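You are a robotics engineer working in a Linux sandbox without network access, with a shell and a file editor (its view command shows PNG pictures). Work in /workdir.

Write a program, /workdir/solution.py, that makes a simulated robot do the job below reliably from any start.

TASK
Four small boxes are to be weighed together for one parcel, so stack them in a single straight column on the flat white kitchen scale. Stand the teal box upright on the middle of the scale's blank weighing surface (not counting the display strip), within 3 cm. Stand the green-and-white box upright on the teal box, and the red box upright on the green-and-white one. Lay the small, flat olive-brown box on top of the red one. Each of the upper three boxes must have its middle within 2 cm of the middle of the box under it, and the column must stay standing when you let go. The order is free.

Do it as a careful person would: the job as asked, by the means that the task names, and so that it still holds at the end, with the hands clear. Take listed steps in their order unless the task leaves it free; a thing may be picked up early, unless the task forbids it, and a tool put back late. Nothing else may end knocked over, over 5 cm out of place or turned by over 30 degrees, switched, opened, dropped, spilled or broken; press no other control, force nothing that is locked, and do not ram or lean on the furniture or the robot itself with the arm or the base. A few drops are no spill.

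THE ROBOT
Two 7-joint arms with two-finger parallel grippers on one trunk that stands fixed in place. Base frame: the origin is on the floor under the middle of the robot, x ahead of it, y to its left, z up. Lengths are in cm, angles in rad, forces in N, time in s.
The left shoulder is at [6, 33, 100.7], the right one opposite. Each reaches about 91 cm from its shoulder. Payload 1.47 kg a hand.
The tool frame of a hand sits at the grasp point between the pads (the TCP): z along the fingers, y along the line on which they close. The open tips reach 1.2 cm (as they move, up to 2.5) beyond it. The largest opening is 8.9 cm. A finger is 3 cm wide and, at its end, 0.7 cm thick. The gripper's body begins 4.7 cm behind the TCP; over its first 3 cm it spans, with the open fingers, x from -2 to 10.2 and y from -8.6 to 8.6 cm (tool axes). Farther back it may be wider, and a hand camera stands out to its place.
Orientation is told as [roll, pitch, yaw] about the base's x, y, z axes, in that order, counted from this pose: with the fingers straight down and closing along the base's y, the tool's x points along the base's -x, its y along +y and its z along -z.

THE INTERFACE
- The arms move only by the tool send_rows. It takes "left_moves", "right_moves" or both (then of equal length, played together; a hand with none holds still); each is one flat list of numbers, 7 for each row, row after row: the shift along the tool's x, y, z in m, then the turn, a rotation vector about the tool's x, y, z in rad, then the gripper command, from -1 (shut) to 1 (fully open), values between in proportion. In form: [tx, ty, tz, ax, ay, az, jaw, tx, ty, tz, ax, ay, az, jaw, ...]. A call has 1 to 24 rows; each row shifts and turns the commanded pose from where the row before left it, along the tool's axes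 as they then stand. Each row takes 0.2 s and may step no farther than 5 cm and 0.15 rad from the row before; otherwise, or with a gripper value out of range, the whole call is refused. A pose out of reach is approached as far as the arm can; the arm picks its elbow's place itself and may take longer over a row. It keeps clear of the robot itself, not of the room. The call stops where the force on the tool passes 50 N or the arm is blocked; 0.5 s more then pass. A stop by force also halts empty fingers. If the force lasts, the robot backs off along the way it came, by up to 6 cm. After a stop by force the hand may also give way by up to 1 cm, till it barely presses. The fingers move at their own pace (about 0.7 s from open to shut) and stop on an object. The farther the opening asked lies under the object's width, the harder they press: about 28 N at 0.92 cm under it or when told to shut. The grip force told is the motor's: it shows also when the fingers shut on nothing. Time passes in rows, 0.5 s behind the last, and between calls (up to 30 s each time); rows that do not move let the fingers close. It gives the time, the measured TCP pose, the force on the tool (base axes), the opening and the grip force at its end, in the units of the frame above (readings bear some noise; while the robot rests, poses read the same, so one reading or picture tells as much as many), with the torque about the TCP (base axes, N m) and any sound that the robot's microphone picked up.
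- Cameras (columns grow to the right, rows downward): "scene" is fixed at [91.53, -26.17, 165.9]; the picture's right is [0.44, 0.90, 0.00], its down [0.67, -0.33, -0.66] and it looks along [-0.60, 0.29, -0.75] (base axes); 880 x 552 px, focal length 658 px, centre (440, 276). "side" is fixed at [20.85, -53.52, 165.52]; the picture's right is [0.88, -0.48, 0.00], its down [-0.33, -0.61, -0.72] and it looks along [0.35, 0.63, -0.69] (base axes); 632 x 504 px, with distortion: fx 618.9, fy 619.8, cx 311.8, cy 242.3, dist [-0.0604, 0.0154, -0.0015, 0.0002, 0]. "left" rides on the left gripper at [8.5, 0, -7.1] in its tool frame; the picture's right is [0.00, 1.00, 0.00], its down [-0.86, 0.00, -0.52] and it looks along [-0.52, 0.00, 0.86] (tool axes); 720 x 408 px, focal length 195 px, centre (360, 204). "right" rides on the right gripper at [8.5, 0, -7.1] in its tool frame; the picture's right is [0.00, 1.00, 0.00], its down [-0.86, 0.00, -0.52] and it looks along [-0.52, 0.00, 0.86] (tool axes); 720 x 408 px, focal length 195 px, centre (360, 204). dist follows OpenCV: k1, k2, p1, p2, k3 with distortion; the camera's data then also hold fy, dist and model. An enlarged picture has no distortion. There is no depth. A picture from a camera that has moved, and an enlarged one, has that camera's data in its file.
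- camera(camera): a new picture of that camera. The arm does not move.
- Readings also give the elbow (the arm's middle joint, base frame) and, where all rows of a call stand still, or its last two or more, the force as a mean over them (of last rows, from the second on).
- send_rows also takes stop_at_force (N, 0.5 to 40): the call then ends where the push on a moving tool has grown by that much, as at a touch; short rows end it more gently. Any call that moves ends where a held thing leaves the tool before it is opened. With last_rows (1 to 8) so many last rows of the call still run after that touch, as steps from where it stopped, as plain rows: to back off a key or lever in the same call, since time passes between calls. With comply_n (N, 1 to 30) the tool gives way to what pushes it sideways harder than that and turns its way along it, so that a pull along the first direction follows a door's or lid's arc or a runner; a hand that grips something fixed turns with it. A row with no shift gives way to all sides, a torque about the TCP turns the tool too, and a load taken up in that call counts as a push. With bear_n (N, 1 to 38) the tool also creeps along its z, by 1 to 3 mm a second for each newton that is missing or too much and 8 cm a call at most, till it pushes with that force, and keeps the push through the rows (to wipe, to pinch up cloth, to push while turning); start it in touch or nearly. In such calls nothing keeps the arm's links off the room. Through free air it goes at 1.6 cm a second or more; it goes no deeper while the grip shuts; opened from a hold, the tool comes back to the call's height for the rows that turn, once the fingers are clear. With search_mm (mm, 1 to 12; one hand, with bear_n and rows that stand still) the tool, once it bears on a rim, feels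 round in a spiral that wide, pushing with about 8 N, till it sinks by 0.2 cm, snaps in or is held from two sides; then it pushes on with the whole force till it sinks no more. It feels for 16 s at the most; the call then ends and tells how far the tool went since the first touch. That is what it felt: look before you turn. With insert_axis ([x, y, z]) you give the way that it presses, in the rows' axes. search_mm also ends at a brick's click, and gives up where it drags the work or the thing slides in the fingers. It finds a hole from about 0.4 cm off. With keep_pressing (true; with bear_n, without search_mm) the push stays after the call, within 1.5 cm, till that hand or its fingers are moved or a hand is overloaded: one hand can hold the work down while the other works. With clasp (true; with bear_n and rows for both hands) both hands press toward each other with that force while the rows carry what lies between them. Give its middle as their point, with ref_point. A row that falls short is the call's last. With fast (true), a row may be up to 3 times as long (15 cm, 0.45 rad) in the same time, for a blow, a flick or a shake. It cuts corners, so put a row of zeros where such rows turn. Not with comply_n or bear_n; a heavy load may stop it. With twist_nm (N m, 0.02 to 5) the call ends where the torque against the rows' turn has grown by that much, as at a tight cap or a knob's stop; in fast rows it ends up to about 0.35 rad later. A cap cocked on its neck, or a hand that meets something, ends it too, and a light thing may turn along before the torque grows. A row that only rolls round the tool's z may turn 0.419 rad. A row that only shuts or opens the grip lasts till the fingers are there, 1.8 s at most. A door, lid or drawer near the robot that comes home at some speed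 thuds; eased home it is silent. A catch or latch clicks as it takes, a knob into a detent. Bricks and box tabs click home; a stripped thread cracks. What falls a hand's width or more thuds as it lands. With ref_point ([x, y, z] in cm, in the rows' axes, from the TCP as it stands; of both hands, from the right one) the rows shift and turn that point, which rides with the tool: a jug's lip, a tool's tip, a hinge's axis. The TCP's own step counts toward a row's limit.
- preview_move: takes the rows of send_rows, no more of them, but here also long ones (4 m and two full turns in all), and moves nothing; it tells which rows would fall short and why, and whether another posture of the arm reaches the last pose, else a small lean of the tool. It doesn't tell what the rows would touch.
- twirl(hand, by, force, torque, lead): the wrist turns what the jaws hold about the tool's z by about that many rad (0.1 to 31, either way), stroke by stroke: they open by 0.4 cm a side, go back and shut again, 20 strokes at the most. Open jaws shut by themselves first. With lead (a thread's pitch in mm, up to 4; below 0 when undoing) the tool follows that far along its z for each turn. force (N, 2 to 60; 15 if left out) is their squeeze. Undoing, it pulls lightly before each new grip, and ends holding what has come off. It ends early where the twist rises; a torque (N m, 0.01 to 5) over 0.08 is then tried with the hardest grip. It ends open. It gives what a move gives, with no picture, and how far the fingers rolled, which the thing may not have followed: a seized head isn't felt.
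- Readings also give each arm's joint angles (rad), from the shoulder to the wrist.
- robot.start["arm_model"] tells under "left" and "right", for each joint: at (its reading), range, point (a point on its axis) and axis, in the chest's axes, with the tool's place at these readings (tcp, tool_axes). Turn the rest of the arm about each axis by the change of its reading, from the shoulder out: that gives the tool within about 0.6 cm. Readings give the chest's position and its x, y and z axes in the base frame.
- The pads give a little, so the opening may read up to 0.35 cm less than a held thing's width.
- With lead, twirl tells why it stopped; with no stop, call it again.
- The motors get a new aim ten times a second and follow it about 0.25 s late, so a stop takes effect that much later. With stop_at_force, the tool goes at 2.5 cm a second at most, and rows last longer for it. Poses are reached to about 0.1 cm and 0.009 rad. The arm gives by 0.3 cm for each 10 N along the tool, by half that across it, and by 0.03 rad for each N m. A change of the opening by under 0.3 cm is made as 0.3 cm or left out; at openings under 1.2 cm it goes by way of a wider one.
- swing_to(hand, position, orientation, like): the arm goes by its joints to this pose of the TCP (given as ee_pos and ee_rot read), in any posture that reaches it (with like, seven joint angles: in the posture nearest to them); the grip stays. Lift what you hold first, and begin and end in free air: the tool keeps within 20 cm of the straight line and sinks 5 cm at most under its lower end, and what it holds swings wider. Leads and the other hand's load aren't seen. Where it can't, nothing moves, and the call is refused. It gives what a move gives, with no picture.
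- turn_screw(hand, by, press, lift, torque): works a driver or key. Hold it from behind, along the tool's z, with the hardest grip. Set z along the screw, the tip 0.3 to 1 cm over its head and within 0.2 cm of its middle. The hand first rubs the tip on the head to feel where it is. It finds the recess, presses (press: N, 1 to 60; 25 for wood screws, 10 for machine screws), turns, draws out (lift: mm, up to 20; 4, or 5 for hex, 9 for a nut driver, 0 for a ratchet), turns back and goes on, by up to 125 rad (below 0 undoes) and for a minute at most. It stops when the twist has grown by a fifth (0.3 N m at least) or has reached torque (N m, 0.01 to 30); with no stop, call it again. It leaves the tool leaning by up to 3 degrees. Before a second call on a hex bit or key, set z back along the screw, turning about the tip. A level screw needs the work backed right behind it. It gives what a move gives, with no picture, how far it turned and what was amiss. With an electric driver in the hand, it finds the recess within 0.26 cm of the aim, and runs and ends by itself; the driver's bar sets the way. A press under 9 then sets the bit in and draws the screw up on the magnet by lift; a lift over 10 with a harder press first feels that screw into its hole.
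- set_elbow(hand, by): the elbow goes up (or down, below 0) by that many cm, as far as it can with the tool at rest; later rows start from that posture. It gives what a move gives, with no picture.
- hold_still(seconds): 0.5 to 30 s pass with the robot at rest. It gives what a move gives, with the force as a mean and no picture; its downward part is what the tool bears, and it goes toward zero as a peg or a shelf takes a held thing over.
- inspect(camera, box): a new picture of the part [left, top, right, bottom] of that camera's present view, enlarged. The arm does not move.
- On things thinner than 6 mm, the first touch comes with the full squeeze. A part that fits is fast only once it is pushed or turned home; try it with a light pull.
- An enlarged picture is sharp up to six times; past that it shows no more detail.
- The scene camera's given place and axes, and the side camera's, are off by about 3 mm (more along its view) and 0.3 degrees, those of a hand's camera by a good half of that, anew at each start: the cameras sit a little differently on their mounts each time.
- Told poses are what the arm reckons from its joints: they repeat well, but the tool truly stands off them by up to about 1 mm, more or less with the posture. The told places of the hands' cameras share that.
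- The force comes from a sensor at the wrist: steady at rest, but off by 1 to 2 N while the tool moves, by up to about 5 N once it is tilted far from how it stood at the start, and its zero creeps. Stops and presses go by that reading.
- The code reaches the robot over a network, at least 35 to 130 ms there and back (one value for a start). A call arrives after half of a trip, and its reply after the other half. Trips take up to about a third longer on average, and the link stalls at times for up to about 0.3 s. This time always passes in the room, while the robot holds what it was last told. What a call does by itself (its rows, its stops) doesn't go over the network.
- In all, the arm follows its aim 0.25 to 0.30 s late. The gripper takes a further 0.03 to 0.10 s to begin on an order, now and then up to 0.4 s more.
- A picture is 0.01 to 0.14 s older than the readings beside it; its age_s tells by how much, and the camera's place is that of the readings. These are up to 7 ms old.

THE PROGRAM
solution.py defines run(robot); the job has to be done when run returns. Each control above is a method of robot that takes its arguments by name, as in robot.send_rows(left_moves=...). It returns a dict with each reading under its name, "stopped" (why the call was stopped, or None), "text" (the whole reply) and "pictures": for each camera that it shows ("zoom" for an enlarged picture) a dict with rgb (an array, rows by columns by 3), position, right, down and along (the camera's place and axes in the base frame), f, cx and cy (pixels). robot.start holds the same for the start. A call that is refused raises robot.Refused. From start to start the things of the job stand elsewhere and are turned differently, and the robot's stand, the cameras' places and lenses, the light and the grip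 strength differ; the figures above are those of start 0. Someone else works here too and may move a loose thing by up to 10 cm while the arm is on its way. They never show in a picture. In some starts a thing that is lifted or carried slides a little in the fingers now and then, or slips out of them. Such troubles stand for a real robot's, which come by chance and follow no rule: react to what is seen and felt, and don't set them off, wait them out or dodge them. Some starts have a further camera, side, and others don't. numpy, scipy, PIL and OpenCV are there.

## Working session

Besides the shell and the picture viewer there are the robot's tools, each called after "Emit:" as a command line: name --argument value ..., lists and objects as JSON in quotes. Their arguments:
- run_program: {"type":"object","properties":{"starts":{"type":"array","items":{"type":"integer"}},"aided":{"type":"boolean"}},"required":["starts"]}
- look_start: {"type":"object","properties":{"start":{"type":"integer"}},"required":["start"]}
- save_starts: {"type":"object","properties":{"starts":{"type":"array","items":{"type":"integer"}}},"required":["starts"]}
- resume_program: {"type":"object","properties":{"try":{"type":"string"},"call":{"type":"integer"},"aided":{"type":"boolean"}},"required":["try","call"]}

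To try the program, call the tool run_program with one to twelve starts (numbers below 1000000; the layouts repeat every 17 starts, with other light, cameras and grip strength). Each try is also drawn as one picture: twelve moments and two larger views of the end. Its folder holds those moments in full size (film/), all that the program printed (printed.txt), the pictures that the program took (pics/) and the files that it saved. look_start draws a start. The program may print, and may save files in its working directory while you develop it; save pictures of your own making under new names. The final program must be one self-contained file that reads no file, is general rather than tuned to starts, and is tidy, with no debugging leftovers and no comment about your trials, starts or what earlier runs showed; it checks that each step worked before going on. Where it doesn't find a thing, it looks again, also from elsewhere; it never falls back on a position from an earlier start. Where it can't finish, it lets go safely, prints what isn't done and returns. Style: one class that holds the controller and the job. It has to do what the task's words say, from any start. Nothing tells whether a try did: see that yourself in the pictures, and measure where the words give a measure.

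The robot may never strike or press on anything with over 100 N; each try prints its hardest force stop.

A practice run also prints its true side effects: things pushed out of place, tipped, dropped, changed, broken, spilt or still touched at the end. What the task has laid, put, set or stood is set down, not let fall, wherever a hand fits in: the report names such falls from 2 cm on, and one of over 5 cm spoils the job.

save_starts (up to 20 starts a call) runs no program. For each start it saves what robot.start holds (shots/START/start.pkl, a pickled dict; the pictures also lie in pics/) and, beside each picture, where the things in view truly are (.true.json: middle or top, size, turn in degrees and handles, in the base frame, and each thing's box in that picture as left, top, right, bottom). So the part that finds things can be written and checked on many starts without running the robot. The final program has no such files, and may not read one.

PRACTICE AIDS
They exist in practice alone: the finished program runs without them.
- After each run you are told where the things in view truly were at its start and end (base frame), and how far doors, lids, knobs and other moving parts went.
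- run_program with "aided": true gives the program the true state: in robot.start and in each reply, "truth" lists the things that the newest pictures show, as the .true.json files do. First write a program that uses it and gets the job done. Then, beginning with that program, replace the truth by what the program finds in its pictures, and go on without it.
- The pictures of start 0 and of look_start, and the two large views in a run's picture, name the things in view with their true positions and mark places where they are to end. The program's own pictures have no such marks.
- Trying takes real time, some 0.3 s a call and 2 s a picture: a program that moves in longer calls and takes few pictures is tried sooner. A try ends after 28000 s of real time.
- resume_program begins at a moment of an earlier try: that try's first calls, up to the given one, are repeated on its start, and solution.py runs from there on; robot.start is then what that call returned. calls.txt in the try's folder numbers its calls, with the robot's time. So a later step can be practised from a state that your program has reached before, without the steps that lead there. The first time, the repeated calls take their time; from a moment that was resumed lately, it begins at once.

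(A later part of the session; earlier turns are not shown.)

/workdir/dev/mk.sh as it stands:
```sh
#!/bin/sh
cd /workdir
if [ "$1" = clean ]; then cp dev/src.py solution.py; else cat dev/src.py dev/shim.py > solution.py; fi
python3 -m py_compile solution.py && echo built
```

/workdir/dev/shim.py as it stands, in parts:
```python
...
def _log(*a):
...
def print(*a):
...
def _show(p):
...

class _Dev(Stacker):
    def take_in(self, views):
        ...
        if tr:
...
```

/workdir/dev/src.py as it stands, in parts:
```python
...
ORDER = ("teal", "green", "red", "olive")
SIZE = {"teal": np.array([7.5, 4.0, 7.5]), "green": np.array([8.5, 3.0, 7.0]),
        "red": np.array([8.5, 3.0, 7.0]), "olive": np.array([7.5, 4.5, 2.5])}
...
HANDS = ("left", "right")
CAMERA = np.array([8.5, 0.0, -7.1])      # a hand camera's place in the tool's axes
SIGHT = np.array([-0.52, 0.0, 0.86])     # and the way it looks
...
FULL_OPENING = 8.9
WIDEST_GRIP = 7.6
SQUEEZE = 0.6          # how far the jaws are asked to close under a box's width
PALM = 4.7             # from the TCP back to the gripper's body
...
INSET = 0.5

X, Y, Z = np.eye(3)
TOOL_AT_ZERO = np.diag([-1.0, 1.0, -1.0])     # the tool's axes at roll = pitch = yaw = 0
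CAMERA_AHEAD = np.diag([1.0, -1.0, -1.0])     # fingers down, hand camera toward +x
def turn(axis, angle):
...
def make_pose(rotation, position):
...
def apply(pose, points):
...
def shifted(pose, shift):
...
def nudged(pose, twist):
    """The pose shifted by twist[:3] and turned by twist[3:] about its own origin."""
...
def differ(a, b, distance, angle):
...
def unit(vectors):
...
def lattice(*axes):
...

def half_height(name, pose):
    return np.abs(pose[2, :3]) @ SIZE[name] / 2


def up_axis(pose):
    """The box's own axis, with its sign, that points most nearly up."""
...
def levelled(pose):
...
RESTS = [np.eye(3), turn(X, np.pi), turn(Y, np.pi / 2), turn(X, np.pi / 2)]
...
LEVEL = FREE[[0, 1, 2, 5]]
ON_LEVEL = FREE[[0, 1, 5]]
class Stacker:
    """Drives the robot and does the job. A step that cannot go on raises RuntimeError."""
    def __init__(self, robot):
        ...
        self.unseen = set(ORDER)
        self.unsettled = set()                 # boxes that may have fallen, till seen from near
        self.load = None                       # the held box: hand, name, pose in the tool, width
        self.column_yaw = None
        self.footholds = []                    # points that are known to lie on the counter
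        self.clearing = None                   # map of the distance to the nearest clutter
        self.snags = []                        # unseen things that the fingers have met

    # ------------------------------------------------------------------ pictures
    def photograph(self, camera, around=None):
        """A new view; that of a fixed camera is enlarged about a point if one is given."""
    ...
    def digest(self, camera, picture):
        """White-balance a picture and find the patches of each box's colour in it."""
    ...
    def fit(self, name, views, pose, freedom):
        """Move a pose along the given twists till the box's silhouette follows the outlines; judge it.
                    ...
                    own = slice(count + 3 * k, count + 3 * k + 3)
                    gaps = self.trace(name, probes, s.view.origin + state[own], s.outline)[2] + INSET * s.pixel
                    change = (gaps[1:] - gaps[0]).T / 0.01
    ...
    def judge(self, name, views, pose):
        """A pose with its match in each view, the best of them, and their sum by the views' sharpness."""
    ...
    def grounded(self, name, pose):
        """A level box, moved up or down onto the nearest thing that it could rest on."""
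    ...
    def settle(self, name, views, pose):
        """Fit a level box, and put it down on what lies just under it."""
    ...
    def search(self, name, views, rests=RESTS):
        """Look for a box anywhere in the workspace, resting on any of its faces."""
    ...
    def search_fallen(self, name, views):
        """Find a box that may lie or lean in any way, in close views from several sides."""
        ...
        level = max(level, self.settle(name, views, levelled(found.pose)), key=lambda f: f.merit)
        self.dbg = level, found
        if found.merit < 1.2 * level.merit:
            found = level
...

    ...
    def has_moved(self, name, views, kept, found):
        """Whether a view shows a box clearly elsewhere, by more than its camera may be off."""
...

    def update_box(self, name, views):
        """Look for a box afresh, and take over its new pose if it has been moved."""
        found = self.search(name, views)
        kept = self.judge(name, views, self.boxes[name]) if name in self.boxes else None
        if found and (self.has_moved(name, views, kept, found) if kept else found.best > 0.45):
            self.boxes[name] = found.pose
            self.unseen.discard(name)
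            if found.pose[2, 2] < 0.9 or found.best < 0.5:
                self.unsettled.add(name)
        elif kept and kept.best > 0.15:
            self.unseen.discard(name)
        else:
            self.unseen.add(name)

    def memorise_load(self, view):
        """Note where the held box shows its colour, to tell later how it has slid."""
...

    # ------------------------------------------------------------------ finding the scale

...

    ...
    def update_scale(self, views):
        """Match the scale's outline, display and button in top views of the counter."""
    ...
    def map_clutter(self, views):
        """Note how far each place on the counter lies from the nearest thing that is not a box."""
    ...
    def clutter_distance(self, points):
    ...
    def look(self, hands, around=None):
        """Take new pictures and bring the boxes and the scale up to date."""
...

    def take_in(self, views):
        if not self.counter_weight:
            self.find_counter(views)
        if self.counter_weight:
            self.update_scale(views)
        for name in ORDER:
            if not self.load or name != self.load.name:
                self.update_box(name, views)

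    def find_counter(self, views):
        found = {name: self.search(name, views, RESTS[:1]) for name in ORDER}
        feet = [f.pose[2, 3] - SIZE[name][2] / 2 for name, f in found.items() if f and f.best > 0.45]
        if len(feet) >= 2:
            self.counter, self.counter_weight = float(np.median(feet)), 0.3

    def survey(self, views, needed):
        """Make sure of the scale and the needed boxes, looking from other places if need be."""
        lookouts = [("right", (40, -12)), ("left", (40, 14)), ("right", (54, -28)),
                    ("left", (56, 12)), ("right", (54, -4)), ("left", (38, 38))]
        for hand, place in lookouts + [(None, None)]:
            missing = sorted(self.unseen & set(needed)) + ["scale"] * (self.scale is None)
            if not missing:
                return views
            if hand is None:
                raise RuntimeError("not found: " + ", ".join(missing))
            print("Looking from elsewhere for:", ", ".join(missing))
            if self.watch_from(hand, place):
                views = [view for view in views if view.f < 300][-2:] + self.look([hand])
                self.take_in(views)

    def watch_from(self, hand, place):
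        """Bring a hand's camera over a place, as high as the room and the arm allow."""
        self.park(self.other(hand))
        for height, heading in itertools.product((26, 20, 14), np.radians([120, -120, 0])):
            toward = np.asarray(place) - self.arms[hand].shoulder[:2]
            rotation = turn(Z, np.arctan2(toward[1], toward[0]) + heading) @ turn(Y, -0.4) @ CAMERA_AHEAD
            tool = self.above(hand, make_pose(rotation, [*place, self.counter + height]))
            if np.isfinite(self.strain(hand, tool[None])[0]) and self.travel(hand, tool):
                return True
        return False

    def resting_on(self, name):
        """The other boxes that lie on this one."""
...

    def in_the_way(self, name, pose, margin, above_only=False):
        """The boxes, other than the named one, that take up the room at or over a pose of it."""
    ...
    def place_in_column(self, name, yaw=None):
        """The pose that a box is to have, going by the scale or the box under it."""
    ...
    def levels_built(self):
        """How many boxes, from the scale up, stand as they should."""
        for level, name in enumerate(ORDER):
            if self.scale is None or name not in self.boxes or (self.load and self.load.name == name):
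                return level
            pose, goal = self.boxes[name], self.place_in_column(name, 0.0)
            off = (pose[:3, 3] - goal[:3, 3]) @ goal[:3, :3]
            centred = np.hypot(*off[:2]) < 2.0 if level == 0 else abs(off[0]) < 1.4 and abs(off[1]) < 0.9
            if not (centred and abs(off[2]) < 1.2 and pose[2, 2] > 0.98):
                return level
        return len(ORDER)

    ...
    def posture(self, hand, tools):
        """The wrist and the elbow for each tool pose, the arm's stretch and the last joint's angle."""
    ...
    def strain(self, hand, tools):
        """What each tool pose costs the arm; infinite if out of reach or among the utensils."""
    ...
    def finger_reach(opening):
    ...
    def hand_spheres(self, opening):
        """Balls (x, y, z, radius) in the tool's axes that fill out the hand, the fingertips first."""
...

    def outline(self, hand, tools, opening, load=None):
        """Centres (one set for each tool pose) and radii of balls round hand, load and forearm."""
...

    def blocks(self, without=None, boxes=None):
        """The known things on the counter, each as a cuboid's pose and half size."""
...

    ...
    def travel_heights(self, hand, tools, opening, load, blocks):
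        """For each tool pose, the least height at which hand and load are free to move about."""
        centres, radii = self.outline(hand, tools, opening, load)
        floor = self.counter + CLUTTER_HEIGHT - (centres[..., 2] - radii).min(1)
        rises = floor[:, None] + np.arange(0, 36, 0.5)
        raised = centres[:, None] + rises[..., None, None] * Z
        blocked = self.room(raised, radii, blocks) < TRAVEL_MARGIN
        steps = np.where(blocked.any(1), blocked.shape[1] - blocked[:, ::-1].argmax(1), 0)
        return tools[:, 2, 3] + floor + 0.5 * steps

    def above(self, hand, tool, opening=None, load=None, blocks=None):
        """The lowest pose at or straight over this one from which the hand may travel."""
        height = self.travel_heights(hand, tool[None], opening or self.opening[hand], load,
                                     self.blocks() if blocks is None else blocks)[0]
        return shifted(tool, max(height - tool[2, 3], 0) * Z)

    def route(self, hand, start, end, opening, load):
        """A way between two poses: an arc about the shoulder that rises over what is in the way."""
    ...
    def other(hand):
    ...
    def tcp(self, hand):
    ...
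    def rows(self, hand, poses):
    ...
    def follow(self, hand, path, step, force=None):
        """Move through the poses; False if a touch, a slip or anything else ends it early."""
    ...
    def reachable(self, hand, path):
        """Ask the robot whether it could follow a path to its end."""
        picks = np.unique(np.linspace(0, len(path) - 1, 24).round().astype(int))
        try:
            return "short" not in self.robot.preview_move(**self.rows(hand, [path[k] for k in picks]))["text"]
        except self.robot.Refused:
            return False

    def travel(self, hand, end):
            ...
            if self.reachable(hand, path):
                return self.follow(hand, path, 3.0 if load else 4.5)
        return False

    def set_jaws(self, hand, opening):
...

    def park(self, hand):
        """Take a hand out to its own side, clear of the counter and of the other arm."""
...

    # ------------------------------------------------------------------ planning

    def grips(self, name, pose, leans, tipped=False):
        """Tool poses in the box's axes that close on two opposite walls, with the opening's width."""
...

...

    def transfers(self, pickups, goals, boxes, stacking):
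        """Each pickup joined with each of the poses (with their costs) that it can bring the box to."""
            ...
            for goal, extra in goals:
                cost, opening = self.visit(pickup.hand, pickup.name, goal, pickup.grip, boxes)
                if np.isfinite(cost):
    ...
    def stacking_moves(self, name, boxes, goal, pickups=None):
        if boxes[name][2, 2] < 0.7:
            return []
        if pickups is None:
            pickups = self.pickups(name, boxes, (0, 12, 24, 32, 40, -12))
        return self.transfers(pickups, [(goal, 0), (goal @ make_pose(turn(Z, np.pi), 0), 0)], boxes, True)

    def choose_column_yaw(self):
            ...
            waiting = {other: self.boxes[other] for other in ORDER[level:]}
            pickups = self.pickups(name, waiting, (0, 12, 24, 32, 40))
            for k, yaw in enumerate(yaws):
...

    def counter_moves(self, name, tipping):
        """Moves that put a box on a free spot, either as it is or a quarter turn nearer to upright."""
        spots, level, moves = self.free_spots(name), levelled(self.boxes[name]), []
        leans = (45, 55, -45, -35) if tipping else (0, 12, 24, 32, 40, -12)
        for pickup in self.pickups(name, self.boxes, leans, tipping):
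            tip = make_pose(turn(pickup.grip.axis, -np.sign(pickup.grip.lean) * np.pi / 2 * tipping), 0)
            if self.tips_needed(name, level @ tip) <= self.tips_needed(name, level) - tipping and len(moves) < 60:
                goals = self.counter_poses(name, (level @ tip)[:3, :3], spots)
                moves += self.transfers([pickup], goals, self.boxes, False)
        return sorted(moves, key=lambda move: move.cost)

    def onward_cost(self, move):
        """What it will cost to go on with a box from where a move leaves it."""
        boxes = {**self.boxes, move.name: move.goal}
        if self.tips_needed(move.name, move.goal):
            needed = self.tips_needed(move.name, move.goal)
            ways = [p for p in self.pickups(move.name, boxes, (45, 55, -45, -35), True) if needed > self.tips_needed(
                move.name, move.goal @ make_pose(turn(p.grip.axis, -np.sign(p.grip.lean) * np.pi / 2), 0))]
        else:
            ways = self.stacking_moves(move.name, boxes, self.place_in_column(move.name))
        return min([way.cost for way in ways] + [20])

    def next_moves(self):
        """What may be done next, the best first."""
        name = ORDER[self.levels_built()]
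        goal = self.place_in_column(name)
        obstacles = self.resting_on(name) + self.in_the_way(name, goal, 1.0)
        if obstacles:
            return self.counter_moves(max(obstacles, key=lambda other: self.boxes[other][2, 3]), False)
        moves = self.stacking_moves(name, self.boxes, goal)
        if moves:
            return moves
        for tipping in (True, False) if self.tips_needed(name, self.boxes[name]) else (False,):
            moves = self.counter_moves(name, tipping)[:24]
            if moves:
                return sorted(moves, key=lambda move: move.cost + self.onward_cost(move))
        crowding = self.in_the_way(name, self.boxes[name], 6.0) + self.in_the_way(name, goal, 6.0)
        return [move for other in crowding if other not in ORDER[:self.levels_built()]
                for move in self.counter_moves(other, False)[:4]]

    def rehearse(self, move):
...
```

```bash
cd /workdir; python3 - <<'EOF'
s=open('dev/src.py').read()
def cut(a,b,new):
    global s
    i=s.index(a); j=s.index(b,i) if b else len(s)
    s=s[:i]+new+s[j:]
def rep(a,b):
    global s
    assert s.count(a)==1,(a,s.count(a)); s=s.replace(a,b)

cut('SQUEEZE = 0.6','X, Y, Z =','''SQUEEZE = 0.8          # how far the jaws are asked to close under a box's width
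PALM = 4.7             # from the TCP back to the gripper's body
CLUTTER_HEIGHT = 7.5   # hand and load travel at least this far over the counter
TRAVEL_MARGIN = 2.5    # and this far from the boxes
WORKING_ROOM = 12.5    # about the column, to be kept free of other boxes
PLAIN_LEANS = (0, 12, 24, 32, 40, -12)         # of the hand, in degrees, the camera going up
TIPPING_LEANS = (45, 55, 65, -45, -35, -25)    # those from which a box is given a quarter turn
MOST_MOVES = 30

''')
rep("[2] + INSET * s.pixel","[2] + s.pixel / 2")
rep('''        self.unsettled = set()                 # boxes that may have fallen, till seen from near
        self.load = None                       # the held box: hand, name, pose in the tool, width
''','''        self.unsettled = set()                 # boxes that may have fallen, till seen from near
        self.dropped = set()                   # boxes that have slipped out, till set down by hand
        self.load = None                       # the grip on the held box, with its hand
''')
rep('''        self.snags = []                        # unseen things that the fingers have met
''','''        self.setbacks = []                     # hands and tool poses with which taking a box failed
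''')
rep("        self.dbg = level, found\n","")
cut('    def update_box(self','    # ------------------------------------------------------------------ finding the scale','''    def update_box(self, name, views):
        """Look for a box afresh, and take over its new pose if it has been moved."""
        found = self.search(name, views)
        kept = self.judge(name, views, self.boxes[name]) if name in self.boxes else None
        if found and (self.has_moved(name, views, kept, found) if kept else found.best > 0.45):
            self.boxes[name] = found.pose
            self.unseen.discard(name)
            if kept or found.pose[2, 2] < 0.9:
                self.unsettled.add(name)
        elif kept and kept.best > 0.15:
            self.unseen.discard(name)
        else:
            self.unseen.add(name)

''')
cut('    def take_in(self','    def resting_on(self','''    def take_in(self, views):
        if not self.counter_weight:
            self.find_counter(views)
        if self.counter_weight:
            self.update_scale(views)
            for name in ORDER:
                if not self.load or name != self.load.name:
                    self.update_box(name, views)

    def find_counter(self, views):
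        found = {name: self.search(name, views, RESTS[:1]) for name in ORDER}
        feet = [f.pose[2, 3] - SIZE[name][2] / 2 for name, f in found.items() if f and f.best > 0.45]
        if len(feet) >= 2:
            self.counter, self.counter_weight = float(np.median(feet)), 0.7

    def refine(self, name, views):
        """Fit a box anew in a close view; if it is level, it also tells the counter's height."""
        found = self.fit(name, views, self.boxes[name], LEVEL)
        rise = found.pose[2, 3] - self.grounded(name, found.pose)[2, 3]
        if abs(rise) < 1.3 and not differ(found.pose, levelled(found.pose), 1.0, 0.01):
            self.counter_weight += 1
            shift = rise / self.counter_weight * Z
            self.counter += shift[2]
            self.scale = shifted(self.scale, shift)
            self.boxes = {other: shifted(pose, shift) for other, pose in self.boxes.items()}
            found = self.settle(name, views, found.pose)
        self.boxes[name] = found.pose

    def close_view(self, place, earlier=()):
        """A hand camera's view of a place, from another side than the earlier ones; None if none is in reach."""
        options = []
        for hand, heading, lean, distance in itertools.product(HANDS, np.arange(8) * np.pi / 4, (0, 0.5), (22, 32)):
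            outward = unit((place - self.arms[hand].shoulder) * [1, 1, 0])
            rotation = turn(np.cross(outward, Z), lean) @ turn(Z, heading) @ CAMERA_AHEAD
            tool = self.above(hand, make_pose(rotation, place - rotation @ (CAMERA + distance * SIGHT)), FULL_OPENING)
            sight = apply(tool, CAMERA) - place
            if all(unit(sight) @ unit(view.origin - place) < 0.8 for view in earlier if view.camera in HANDS):
                options.append((self.strain(hand, tool[None])[0] + lean + np.linalg.norm(sight) / 20, hand, tool))
        for cost, hand, tool in sorted(options, key=lambda option: option[0])[:6]:
            if np.isfinite(cost):
                self.park(self.other(hand))
                self.set_jaws(hand, FULL_OPENING)
                if self.travel(hand, tool):
                    return self.photograph(hand)
        return None

    def examine(self, place):
        """Look at a place from near and from several sides, and settle how the boxes there lie."""
        self.park(*HANDS)
        views = [self.photograph(camera, place) for camera in self.fixed_cameras]
        for _ in range(2):
            views += filter(None, [self.close_view(place, views)])
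        for name in ORDER:
            if name in self.unsettled and np.linalg.norm(self.boxes[name][:3, 3] - place) < 10:
                found = self.search_fallen(name, views)
                if not found or found.best < 0.33:
                    self.unseen.add(name)
                    continue
                self.boxes[name] = found.pose
                self.unseen.discard(name)
                if np.linalg.norm(found.pose[:3, 3] - place) < 10:
                    self.unsettled.discard(name)

    def missing(self, needed):
        return [name for name in needed if name in self.unseen] + ["scale"] * (self.scale is None)

    def survey(self, needed):
        """Make sure of the scale and the needed boxes, looking from other places if need be."""
        if not self.missing(needed):
            return
        print("Looking from elsewhere for:", ", ".join(self.missing(needed)))
        self.park(*HANDS)
        views = self.look([])
        for place in lattice((48, 64), (-16, 8, 30), [self.counter]):
            if self.missing(needed):
                views = views[:len(self.fixed_cameras) + 1] + list(filter(None, [self.close_view(place)]))
                self.take_in(views)
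        if self.missing(needed):
            raise RuntimeError("not found: " + ", ".join(self.missing(needed)))

    def take_stock(self):
        """Settle how all that may have fallen lies, and make sure of the box that is next."""
        for _ in range(2):
            for name in ORDER:
                if name in self.unsettled:
                    self.examine(self.boxes[name][:3, 3])
            self.survey(ORDER[self.levels_built():][:1])

''')
rep('''            if self.scale is None or name not in self.boxes or (self.load and self.load.name == name):
                return level
            pose, goal = self.boxes[name], self.place_in_column(name, 0.0)
            off = (pose[:3, 3] - goal[:3, 3]) @ goal[:3, :3]
            centred = np.hypot(*off[:2]) < 2.0 if level == 0 else abs(off[0]) < 1.4 and abs(off[1]) < 0.9
            if not (centred and abs(off[2]) < 1.2 and pose[2, 2] > 0.98):
                return level
''','''            if (self.scale is None or name not in self.boxes or name in self.dropped
                    or (self.load and self.load.name == name)):
                return level
            seat = np.linalg.inv(self.place_in_column(name, 0.0)) @ self.boxes[name]
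            x, y, z = np.abs(seat[:3, 3])
            in_line = np.hypot(x, y) < 2.0 if level == 0 else x < 1.4 and y < 0.9 and abs(seat[0, 1]) < 0.25
            if not (in_line and z < 1.2 and seat[2, 2] > 0.98):
                return level
''')
cut('    def outline(self','    def blocks(self','''    def outline(self, hand, tools, opening):
        """Centres (one set for each tool pose) and radii of balls round the hand and the forearm."""
        spheres = self.hand_spheres(opening)
        centres = spheres[:, :3] @ tools[:, :3, :3].transpose(0, 2, 1) + tools[:, None, :3, 3]
        arm = self.posture(hand, tools)
        forearm = np.stack([arm.wrist + share * (arm.elbow - arm.wrist) for share in (0, 0.2, 0.4, 0.6)], 1)
        return np.concatenate([centres, forearm], 1), np.r_[spheres[:, 3], [6.5] * 4]

''')
rep('''        """For each tool pose, the least height at which hand and load are free to move about."""
        centres, radii = self.outline(hand, tools, opening, load)
        floor = self.counter + CLUTTER_HEIGHT - (centres[..., 2] - radii).min(1)
        rises = floor[:, None] + np.arange(0, 36, 0.5)
''','''        """For each tool pose, the least height at which hand and load are free to move about.

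        The load has to clear the boxes even if it slides down to the fingertips."""
        centres, radii = self.outline(hand, tools, opening)
        lowest = (centres[..., 2] - radii).min(1)
        if load:
            points = apply(np.linalg.inv(load.pose), lattice(*[(-0.5, 0, 0.5)] * 3) * SIZE[load.name])
            points = points @ tools[:, :3, :3].transpose(0, 2, 1) + tools[:, None, :3, 3]
            lowest = np.minimum(lowest, points[..., 2].min(1))
            centres = np.concatenate([centres, points - max(load.depth - TRAVEL_MARGIN, 0) * Z], 1)
            radii = np.r_[radii, np.zeros(points.shape[1])]
        floor = self.counter + CLUTTER_HEIGHT - lowest
        rises = floor[:, None] + np.arange(0, 36, 0.5)
''')
rep("3.0 if load else 4.5","2.0 if load else 4.5")
cut('    def park(self','    # ------------------------------------------------------------------ planning','''    def park(self, *hands):
        """Take each of the hands out to its own side, clear of the counter and of the other arm."""
        for hand in hands:
            shoulder = self.arms[hand].shoulder
            side = np.sign(shoulder[1])
            place = shoulder + [22, side * 23, 7]
            if np.linalg.norm(self.aim[hand][:2, 3] - place[:2]) > 6:
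                self.travel(hand, make_pose(turn(Z, -side * 1.4) @ CAMERA_AHEAD, place))

''')
cut('    def grips(self','    def transfers(self','''    def grips(self, name, pose, tipping):
        """The ways to close on two opposite walls of a box, each with the tool's pose in the box's axes."""
        half, up = SIZE[name] / 2, up_axis(pose)
        for k, sign, lean in itertools.product(range(3), (1, -1), np.radians(TIPPING_LEANS if tipping else PLAIN_LEANS)):
            width, y = SIZE[name][k], sign * np.eye(3)[k]
            if up[k] or width > WIDEST_GRIP:
                continue
            z = turn(y, lean) @ -up
            x = np.cross(y, z)
            tip = turn(y, -np.sign(lean) * np.pi / 2 * tipping)
            back = np.abs(z) @ half - PALM + (2.2 - 1.2 * min(abs(lean) / 0.6, 1))
            # The fingertips stay off the ground, also when the box has been tipped.
            for ground in (up @ tip, up):
                lowest = self.finger_reach(width) * -(z @ ground) + 1.6 * abs(x @ ground)
                back = max(back, (lowest + 0.6 - np.abs(ground) @ half) / -(z @ ground))
            for extra in (0, 1.2):
                depth = np.abs(up) @ half + (back + extra) * (z @ up) + lowest
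                if not extra or depth > 3:
                    yield Record(name=name, pose=make_pose(np.c_[x, y, z], -(back + extra) * z), width=width,
                                 depth=depth, tip=make_pose(tip, 0),
                                 cost=(lean / 0.6) ** 2 * (1 if lean > 0 else 2) + 2 * (width > 5) + extra)

    @staticmethod
    def entry(pose, grip):
        """The tool's pose from which the fingers go down along the walls of a box."""
        return shifted(pose @ grip.pose, (grip.depth + 0.5) * pose[:3, :3] @ up_axis(pose))

    def visit(self, hand, pose, grip, boxes):
        """The cost of taking or leaving a box at a pose, and the opening to do it with."""
        tool, entry = pose @ grip.pose, self.entry(pose, grip)
        descent = np.array([tool, shifted(tool, (entry - tool)[:3, 3] / 2), entry])
        if np.isinf(self.strain(hand, descent[:2])).any():
            return np.inf, None
        blocks = self.blocks(grip.name, boxes)
        foot = pose[2, 3] - half_height(grip.name, pose)
        beside = [(at, half) for at, half in blocks if at[2, 3] + np.abs(at[2, :3]) @ half > foot + 0.5]
        options = []
        for spare in (2.6, 1.4):
            opening = min(grip.width + spare, FULL_OPENING)
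            centres, radii = self.outline(hand, descent, opening)
            room, heights = self.room(centres, radii, beside).min(), centres[0, :, 2] - radii
            if room > 0.1 and heights.min() > foot + 0.2:
                low = centres[0][heights < self.counter + 5]
                clutter = (self.clutter_distance(low) < 0.5).sum() / 4 if len(low) else 0
                options.append((2 * max(1.2 - room, 0) + clutter + 0.6 * (spare < 2), opening))
        if not options:
            return np.inf, None
        cost, opening = min(options)
        hovers = [self.above(hand, entry, opening, None, blocks + [(pose, SIZE[grip.name] / 2)]),
                  self.above(hand, tool, grip.width, grip, blocks)]
        return cost + self.strain(hand, np.array([tool] + hovers)).max(), opening

    def pickups(self, name, boxes, tipping=False):
        """The ways to take a box from where it is; when tipping, those that bring it nearer to upright."""
        pose, found = boxes[name], []
        for hand, grip in itertools.product(HANDS, self.grips(name, pose, tipping)):
            if tipping and self.tips_needed(name, pose @ grip.tip) >= self.tips_needed(name, pose):
                continue
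            cost, opening = self.visit(hand, pose, grip, boxes)
            cost += 3 * sum(hand == tried and not differ(tool, pose @ grip.pose, 2.5, 0.3)
                            for tried, tool in self.setbacks)
            if np.isfinite(cost):
                found.append(Record(hand=hand, name=name, grip=grip, opening=opening, cost=cost + grip.cost))
        return sorted(found, key=lambda pickup: pickup.cost)

''')
rep("self.visit(pickup.hand, pickup.name, goal, pickup.grip, boxes)","self.visit(pickup.hand, goal, pickup.grip, boxes)")
rep('''        if boxes[name][2, 2] < 0.7:
            return []
        if pickups is None:
            pickups = self.pickups(name, boxes, (0, 12, 24, 32, 40, -12))
''','''        if self.tips_needed(name, boxes[name]):
            return []
        if pickups is None:
            pickups = self.pickups(name, boxes)
''')
rep("pickups = self.pickups(name, waiting, (0, 12, 24, 32, 40))","pickups = self.pickups(name, waiting)")
cut('    def counter_moves(self',None,'''    def counter_moves(self, name, tipping):
        """Moves that put a box on a free spot, either as it is or a quarter turn nearer to upright."""
        spots, level, moves = self.free_spots(name), levelled(self.boxes[name]), []
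        for pickup in self.pickups(name, self.boxes, tipping):
            if len(moves) < 30:
                goals = self.counter_poses(name, (level @ pickup.grip.tip)[:3, :3], spots)
                moves += self.transfers([pickup], goals, self.boxes, False)[:10]
        return sorted(moves, key=lambda move: move.cost + self.onward_cost(move))

    def onward_cost(self, move):
        """What it will cost to go on with a box from where a move leaves it."""
        boxes = {**self.boxes, move.name: move.goal}
        ways = self.pickups(move.name, boxes, self.tips_needed(move.name, move.goal) > 0)
        if move.name == ORDER[self.levels_built()] and not self.tips_needed(move.name, move.goal):
            ways = self.stacking_moves(move.name, boxes, self.place_in_column(move.name), ways)
        return min([way.cost for way in ways] + [20])

    def next_moves(self):
        """Lists of what may be done next: stacking, else clearing the way or standing a box up."""
        built = ORDER[:self.levels_built()]
        due = ORDER[len(built)]

        def apart(name, pose):
            return np.linalg.norm(self.boxes[name][:2, 3] - pose[:2, 3])

        strays = [name for name in ORDER[len(built) + 1:] if apart(name, self.scale) < WORKING_ROOM]
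        wanted = max(strays or [due], key=lambda name: self.boxes[name][2, 3])
        while self.resting_on(wanted):
            wanted = self.resting_on(wanted)[0]
        if wanted == due:
            yield self.stacking_moves(due, self.boxes, self.place_in_column(due))
        movable = list(ORDER[len(built):]) + list(built[-1:]) * bool(apart(wanted, self.scale) < WORKING_ROOM)
        for name in sorted(movable, key=lambda name: (name in built, apart(name, self.boxes[wanted]))):
            if apart(name, self.boxes[wanted]) < 18 and not self.resting_on(name):
                if self.tips_needed(name, self.boxes[name]):
                    yield self.counter_moves(name, True)
                yield self.counter_moves(name, False)

    def rehearse(self, move):
        """Whether the robot itself finds every part of a move in reach."""
        hand, grip, blocks = move.hand, move.grip, self.blocks(move.name)
        take, leave = self.boxes[move.name] @ grip.pose, move.goal @ grip.pose
        hover = self.above(hand, self.entry(self.boxes[move.name], grip), move.opening)
        lifted, arrived = (self.above(hand, tool, grip.width, grip, blocks) for tool in (take, leave))
        clear = self.above(hand, leave, move.release, None, blocks + [(move.goal, SIZE[move.name] / 2)])
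        there = self.route(hand, self.aim[hand], hover, move.opening, None)[0]
        across = self.route(hand, lifted, arrived, grip.width, None)[0]
        return self.reachable(hand, thinned(there, 9) + [take, lifted] + thinned(across, 9) + [leave, clear])

    def choose_move(self):
        if self.levels_built() == 0:
            self.choose_column_yaw()
        for moves in self.next_moves():
            for move in moves[:12]:
                self.park(self.other(move.hand))
                if self.rehearse(move):
                    return move
        raise RuntimeError(f"no way found to bring the {ORDER[self.levels_built()]} box to its place")

    # ------------------------------------------------------------------ taking and setting down

    def holding(self):
        hand = self.load.hand
        return (self.readings[hand + "_gripper_width"] > self.opening[hand] + 0.15
                and self.readings[hand + "_grasp_force"] > 2.0)

    def withdraw(self, hand):
        self.follow(hand, [self.above(hand, self.aim[hand], load=self.load)], 1.5)

    def approach(self, move):
        """Go over the box and make sure of it from near."""
        hand, name, planned, built = move.hand, move.name, self.boxes[move.name], self.levels_built()
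        self.set_jaws(hand, move.opening)
        if not self.travel(hand, self.above(hand, self.entry(planned, move.grip))):
            return False
        views = self.look([hand])
        if name in self.unseen or self.levels_built() != built or differ(planned, self.boxes[name], 1.8, 0.25):
            print(f"The {name} box or the column is not as it was last seen; planning again.")
            return False
        self.refine(name, views)
        return np.isfinite(self.visit(hand, self.boxes[name], move.grip, self.boxes)[0])

    def grasp(self, move):
        """Bring the fingers down round the box and close them on it; what went wrong, if anything."""
        hand, name, grip = move.hand, move.name, move.grip
        tool, entry = self.boxes[name] @ grip.pose, self.entry(self.boxes[name], grip)
        self.follow(hand, [self.above(hand, entry)], 2.0)
        if not self.follow(hand, [entry, tool], 0.4, force=4.0) and differ(self.aim[hand], tool, 0.7, 0.1):
            return "the fingers met something on the way down"
        found = self.fit(name, [self.photograph(hand)], self.boxes[name], ON_LEVEL)
        if found.best < 0.25 or differ(found.pose, self.boxes[name], 1.5, 0.3):
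            return "it is not between the fingers"
        self.set_jaws(hand, grip.width - SQUEEZE)
        held = self.squared(np.linalg.inv(self.tcp(hand)) @ self.boxes[name])
        self.load = Record(**{**vars(grip), "pose": np.linalg.inv(held)}, hand=hand)
        if not self.holding() or self.readings[hand + "_gripper_width"] > grip.width + 0.4:
            self.load = None
            self.set_jaws(hand, move.opening)
            return "the grip did not take"
        return None

    def take(self, move):
        hand, name = move.hand, move.name
        self.setbacks.append((hand, self.boxes[name] @ move.grip.pose))
        if not self.approach(move):
            return False
        trouble = self.grasp(move)
        if trouble:
            print(f"Leaving the {name} box for another look: {trouble}.")
            self.follow(hand, [self.entry(self.boxes[name], move.grip)], 1.0)
            self.withdraw(hand)
            self.unsettled.add(name)
            return False
        self.setbacks = []
        return True

    @staticmethod
    def squared(pose):
        """A box's pose in the tool's axes once the pads have centred it and turned it square."""
        across = pose[:3, np.abs(pose[1, :3]).argmax()]
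        across = across * np.sign(across[1])
        return nudged(pose, np.r_[0, -pose[1, 3], 0, unit(np.cross(across, Y)) * np.arccos(min(across[1], 1))])

    def destination(self, move):
        """Where the held box is to go, by what was last seen."""
        if not move.stacking:
            return move.goal
        goal = self.place_in_column(move.name)
        return goal if goal[:3, 0] @ move.goal[:3, 0] > 0 else goal @ make_pose(turn(Z, np.pi), 0)

    def touch_down(self, tool):
        """Lower the held box till it bears. If it has slid, that is early: then feel a second time."""
        hand, expected = self.load.hand, tool[2, 3]
        self.follow(hand, [self.above(hand, tool, load=self.load)], 1.0)
        if self.holding() and self.aim[hand][2, 3] > expected + self.load.depth + 1:
            self.follow(hand, [shifted(tool, self.load.depth * Z)], 0.5, force=4.0)
        for _ in range(4):
            if not self.holding() or self.follow(hand, [shifted(tool, -2 * Z)], 0.15, force=2.5):
                return False
            height = self.aim[hand][2, 3]
            if height < tool[2, 3] + 0.6 or abs(height - expected) < 0.3:
                return self.holding() and height < tool[2, 3] + self.load.depth + 0.5
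            expected = height
        return False

    def deliver(self, move):
        """Carry the held box to its place and set it down. False if it is still held or lost."""
        hand, name = move.hand, move.name
        self.withdraw(hand)
        for _ in range(4):
            goal = self.destination(move)
            if not self.holding():
                return False
            if not self.travel(hand, self.above(hand, goal @ self.load.pose, load=self.load)):
                continue
            self.look([hand])
            under = ORDER[:ORDER.index(name)] if move.stacking else ()
            if (self.levels_built() < len(under) or self.unsettled & set(under)
                    or self.in_the_way(name, self.destination(move), 1.0)):
                print(f"The place for the {name} box is not as it was last seen.")
                return False
            if differ(self.destination(move), goal, 1.5, 0.2):
                continue
            if self.touch_down(self.destination(move) @ self.load.pose):
                self.release(move.release)
                return True
            if self.holding():
                print(f"The {name} box did not come to rest where it should; lifting it again.")
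                self.withdraw(hand)
        return False

    def let_go(self):
        """Note that the held box is out of the fingers, on whatever lay under it."""
        hand, name = self.load.hand, self.load.name
        self.boxes[name] = self.grounded(name, levelled(self.tcp(hand) @ np.linalg.inv(self.load.pose)))
        self.load = None

    def release(self, opening):
        hand, name = self.load.hand, self.load.name
        self.let_go()
        self.dropped.discard(name)
        self.unsettled.discard(name)
        self.set_jaws(hand, opening)
        self.withdraw(hand)

    def put_aside(self):
        """Set the held box down where it came from or on a free spot of the counter."""
        load = self.load
        home = self.boxes[load.name]
        goals = self.counter_poses(load.name, (levelled(home) @ load.tip)[:3, :3], self.free_spots(load.name))
        if home[2, 2] > 0.999 and home[2, 3] - SIZE[load.name][2] / 2 < self.counter + 1:
            goals.append((home, 0))
        pickup = Record(hand=load.hand, name=load.name, grip=load, cost=0)
        for move in self.transfers([pickup], goals, self.boxes, False)[:3]:
            if self.deliver(move) or not self.holding():
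                return
        if self.follow(load.hand, [shifted(self.aim[load.hand], -35 * Z)], 0.3, force=3.0):
            raise RuntimeError(f"found nothing to set the {load.name} box down on")
        self.release(min(load.width + 2, FULL_OPENING))
        self.unsettled.add(load.name)

    def recover(self):
        """After a slip: get the hand clear, and doubt every box that the fall may have touched."""
        hand, name = self.load.hand, self.load.name
        print(f"The {name} box has slipped out of the fingers.")
        self.let_go()
        self.dropped.add(name)
        self.unsettled |= {other for other, pose in self.boxes.items()
                           if np.linalg.norm(pose[:2, 3] - self.boxes[name][:2, 3]) < WORKING_ROOM}
        self.follow(hand, [self.above(hand, shifted(self.aim[hand], 2 * Z))], 1.5)

    # ------------------------------------------------------------------ the job

    def get_bearings(self):
        views = [self.digest(*shown) for shown in self.robot.start["pictures"].items()]
        self.take_in(views)
        self.survey(ORDER)
        self.map_clutter(views)
        self.footholds = [pose[:2, 3] for pose in self.boxes.values()]
        self.footholds += list(apply(self.scale, lattice([-7, 10], [-7, 7], [0]))[:, :2])

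    def column_stands(self):
        """With the hands clear, see whether all four boxes are where they should be."""
        self.park(*HANDS)
        self.look([], self.boxes["green"][:3, 3])
        self.survey(ORDER)
        self.take_stock()
        self.park(*HANDS)
        return self.levels_built() == len(ORDER)

    def build(self):
        self.get_bearings()
        for _ in range(MOST_MOVES):
            self.take_stock()
            if self.levels_built() == len(ORDER) and self.column_stands():
                return
            move = self.choose_move()
            if self.take(move) and not self.deliver(move):
                if self.holding():
                    self.put_aside()
                if self.load:
                    self.recover()
            self.look([move.hand])
        raise RuntimeError("too many attempts")

    def run(self):
        try:
            self.build()
            print("Done: the four boxes stand in one column on the scale.")
        except (RuntimeError, self.robot.Refused) as trouble:
            print("Cannot finish:", trouble)
            print("Not in place:", ", ".join(ORDER[self.levels_built():]) or "none, but not confirmed")
            if self.load and self.holding():
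                self.put_aside()
            self.park(*HANDS)


def run(robot):
    Stacker(robot).run()
''')
rep('''        picks = np.unique(np.linspace(0, len(path) - 1, 24).round().astype(int))
        try:
            return "short" not in self.robot.preview_move(**self.rows(hand, [path[k] for k in picks]))["text"]
''','''        try:
            return "short" not in self.robot.preview_move(**self.rows(hand, thinned(path, 24)))["text"]
''')
rep('''def half_height(name''','''def thinned(path, count):
    return [path[k] for k in np.unique(np.linspace(0, len(path) - 1, count).round().astype(int))]


def half_height(name''')
open('dev/src.py','w').write(s)
EOF
cat > dev/t_plan.py <<'EOF'
import sys,time; sys.path.insert(0,'dev')
import data
from src import *
np.set_printoptions(precision=2,suppress=True,linewidth=200)
ids=list(map(int,sys.argv[1:])) or range(17)
def lean(g): return np.degrees(np.arctan2(g.pose[2,0],-g.pose[2,2]))
for i in ids:
    s,tr=data.load(i); o=Stacker(Record(start=s)); t=time.time()
    o.get_bearings(); t1=time.time()
    near=min(np.linalg.norm(o.boxes[n][:2,3]-o.scale[:2,3]) for n in ORDER)
    o.choose_column_yaw(); t2=time.time()
    out=[]
    for n in ORDER:
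        mv=o.stacking_moves(n,o.boxes,o.place_in_column(n))
        if mv:
            m=mv[0]; out.append(f'{m.hand[0]}{lean(m.grip):.0f} w{m.grip.width} d{m.grip.depth:.1f} o{m.opening:.1f} c{m.cost:.1f}({len(mv)})')
        else: out.append(f'{n}: NONE')
        o.boxes[n]=o.place_in_column(n)
    print(i,f'near {near:.0f} yaw {np.degrees(o.column_yaw):.0f}',' | '.join(out),f'{t1-t:.1f} {t2-t1:.1f} {time.time()-t2:.1f}')
EOF
python3 dev/t_plan.py
```

```text
0 near 16 yaw 0 r0 w4.0 d4.9 o6.6 c0.0(71) | r32 w3.0 d5.1 o5.6 c0.9(12) | r12 w3.0 d3.7 o5.6 c1.8(10) | r12 w4.5 d1.9 o7.1 c0.1(28) 1.2 5.9 1.0
1 near 23 yaw 149 r12 w4.0 d4.9 o6.6 c0.1(96) | l24 w3.0 d5.0 o5.6 c0.9(10) | l32 w3.0 d5.1 o5.6 c0.9(6) | l32 w4.5 d1.9 o7.1 c2.7(6) 1.2 5.0 0.8
2 near 19 yaw 151 r0 w4.0 d4.9 o6.6 c1.0(97) | l32 w3.0 d5.1 o5.6 c1.2(12) | l32 w3.0 d5.1 o5.6 c1.2(6) | r24 w4.5 d1.9 o5.9 c1.1(12) 1.2 5.1 0.9
3 near 22 yaw 0 r12 w4.0 d4.9 o6.6 c0.9(51) | r32 w3.0 d5.1 o5.6 c1.6(8) | r40 w3.0 d5.1 o5.6 c1.9(4) | r24 w4.5 d1.9 o7.1 c0.5(9) 1.1 3.6 0.6
4 near 16 yaw 134 r0 w4.0 d4.9 o6.6 c0.0(122) | l12 w3.0 d4.9 o5.6 c0.3(17) | l24 w3.0 d5.0 o5.6 c1.7(8) | l24 w4.5 d1.9 o7.1 c2.5(7) 1.2 6.9 0.9
5 near 17 yaw 135 r0 w4.0 d4.9 o6.6 c0.0(77) | l32 w3.0 d5.1 o5.6 c1.0(17) | l32 w3.0 d5.1 o5.6 c1.1(6) | r32 w4.5 d1.9 o7.1 c1.2(10) 1.2 4.6 0.8
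6 near 19 yaw -1 r24 w7.5 d5.1 o8.9 c2.5(40) | r12 w3.0 d4.9 o5.6 c0.1(22) | r24 w3.0 d5.0 o5.6 c1.6(8) | r12 w4.5 d1.9 o7.1 c0.1(29) 1.1 4.8 0.8
7 near 19 yaw 0 r0 w4.0 d4.9 o6.6 c0.0(108) | r12 w3.0 d4.9 o5.6 c0.3(20) | r32 w3.0 d5.1 o5.6 c1.5(6) | r24 w4.5 d1.9 o7.1 c0.5(17) 1.2 7.0 1.1
8 near 16 yaw 134 r0 w4.0 d4.9 o6.6 c1.0(78) | r12 w3.0 d4.9 o5.6 c0.2(41) | l40 w3.0 d5.1 o5.6 c1.4(6) | r24 w4.5 d1.9 o7.1 c0.7(14) 1.3 5.7 1.0
9 near 13 yaw -1 r12 w4.0 d4.9 o6.6 c0.4(88) | r24 w3.0 d5.0 o5.6 c1.0(14) | r32 w3.0 d5.1 o5.6 c1.4(8) | r12 w4.5 d1.9 o7.1 c0.1(31) 1.2 6.5 1.0
10 near 18 yaw 0 l24 w4.0 d5.1 o6.6 c1.5(6) | l24 w3.0 d5.0 o5.6 c1.2(10) | l32 w3.0 d5.1 o5.6 c0.9(6) | r0 w4.5 d1.9 o7.1 c0.7(29) 1.4 2.6 0.5
11 near 15 yaw -1 r0 w4.0 d4.9 o6.6 c1.0(128) | r12 w3.0 d4.9 o5.6 c0.1(42) | r32 w3.0 d5.1 o5.6 c1.0(11) | r12 w4.5 d1.9 o7.1 c0.3(28) 1.2 8.4 1.4
12 near 17 yaw -1 r0 w4.0 d4.9 o6.6 c0.0(111) | r12 w3.0 d4.9 o5.6 c0.1(30) | r12 w3.0 d4.9 o5.6 c0.3(18) | r12 w4.5 d1.9 o7.1 c2.1(18) 1.3 8.6 1.3
13 near 17 yaw 150 r12 w4.0 d4.9 o6.6 c0.1(71) | l40 w3.0 d5.1 o5.6 c2.2(2) | l32 w3.0 d5.1 o4.4 c1.8(6) | r24 w4.5 d1.9 o5.9 c1.1(14) 1.2 4.1 0.8
14 near 19 yaw 0 r0 w4.0 d4.9 o6.6 c1.0(108) | r0 w3.0 d5.0 o5.6 c0.0(24) | r32 w3.0 d5.1 o5.6 c1.4(6) | r12 w4.5 d1.9 o7.1 c1.9(22) 1.4 7.5 1.1
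15 near 13 yaw 0 r0 w4.0 d4.9 o6.6 c1.0(54) | r12 w3.0 d4.9 o5.6 c0.4(18) | r32 w3.0 d5.1 o5.6 c1.1(6) | r12 w4.5 d1.9 o7.1 c1.9(18) 1.3 5.4 0.9
16 near 16 yaw 1 r0 w4.0 d4.9 o6.6 c0.0(102) | r0 w3.0 d5.0 o5.6 c0.0(37) | r32 w3.0 d5.1 o5.6 c1.4(9) | r12 w4.5 d1.9 o7.1 c2.0(19) 1.4 7.9 1.1
```

```bash
cd /workdir; python3 - <<'EOF'
s=open('dev/shim.py').read()
i=s.index('class _Dev(Stacker):'); j=s.index('def run(robot):')
s=s[:i]+'''_KEY = {'teal': 'jar', 'green': 'jelly', 'red': 'jelly', 'olive': 'tooth'}
class _Dev(Stacker):
    def _state(self, tag):
        _log("  %s counter %.2f" % (tag, self.counter), "scale", None if self.scale is None else self.scale[:2, 3], "unseen", self.unseen or "", "unsettled", self.unsettled or "", "built", self.levels_built())
        for n, p in self.boxes.items():
            if self.load and self.load.name == n: continue
            c = [x for x in self.robot.truth or [] if x["name"].startswith(_KEY[n])]
            x = min(c, key=lambda x: np.linalg.norm(x["centre"] - p[:3, 3])) if c else None
            line = "     %s %s" % (n, _show(p))
            if x: 
                e = np.linalg.norm(p[:3, 3] - x["centre"]); tilt = np.degrees(np.arccos(np.clip(p[2, 2], -1, 1)))
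                if e > 0.7 or abs(tilt - x["tilt"]) > 7: line += "  WRONG true %s yaw %s tilt %s" % (x["centre"], x["yaw"], x["tilt"])
            if line != self.__dict__.setdefault("_last", {}).get(n): _log(line)
            self._last[n] = line
    def take_in(self, views):
        before = dict(self.boxes)
        super().take_in(views)
        for n in before:
            if before[n] is not self.boxes[n]: _log("  MOVED", n)
        self._state("SEEN")
    def examine(self, place):
        _log("  EXAMINE", place)
        super().examine(place)
        self._state("EXAMINED")
    def choose_move(self):
        t = _time.process_time()
        m = super().choose_move()
        tool = self.boxes[m.name] @ m.grip.pose
        _log("  MOVE", m.name, m.hand, "lean %.0f w %.1f d %.1f open %.1f rel %.1f cost %.1f" % (np.degrees(np.arctan2(tool[2, 0], -tool[2, 2])), m.grip.width, m.grip.depth, m.opening, m.release, m.cost), "stack" if m.stacking else "counter", _show(m.goal), "cpu %.1f" % (_time.process_time() - t))
        return m
    def photograph(self, camera, around=None):
        v = super().photograph(camera, around)
        self.robot.replies[-1] += (dict(load=self.load and dict(vars(self.load)), boxes=dict(self.boxes), scale=self.scale, counter=self.counter, opening=dict(self.opening), readings={k: x for k, x in self.readings.items() if k not in ("pictures", "arm_model")}),)
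        return v

'''+s[j:]
open('dev/shim.py','w').write(s)
EOF
sh dev/mk.sh
```

```text
built
```

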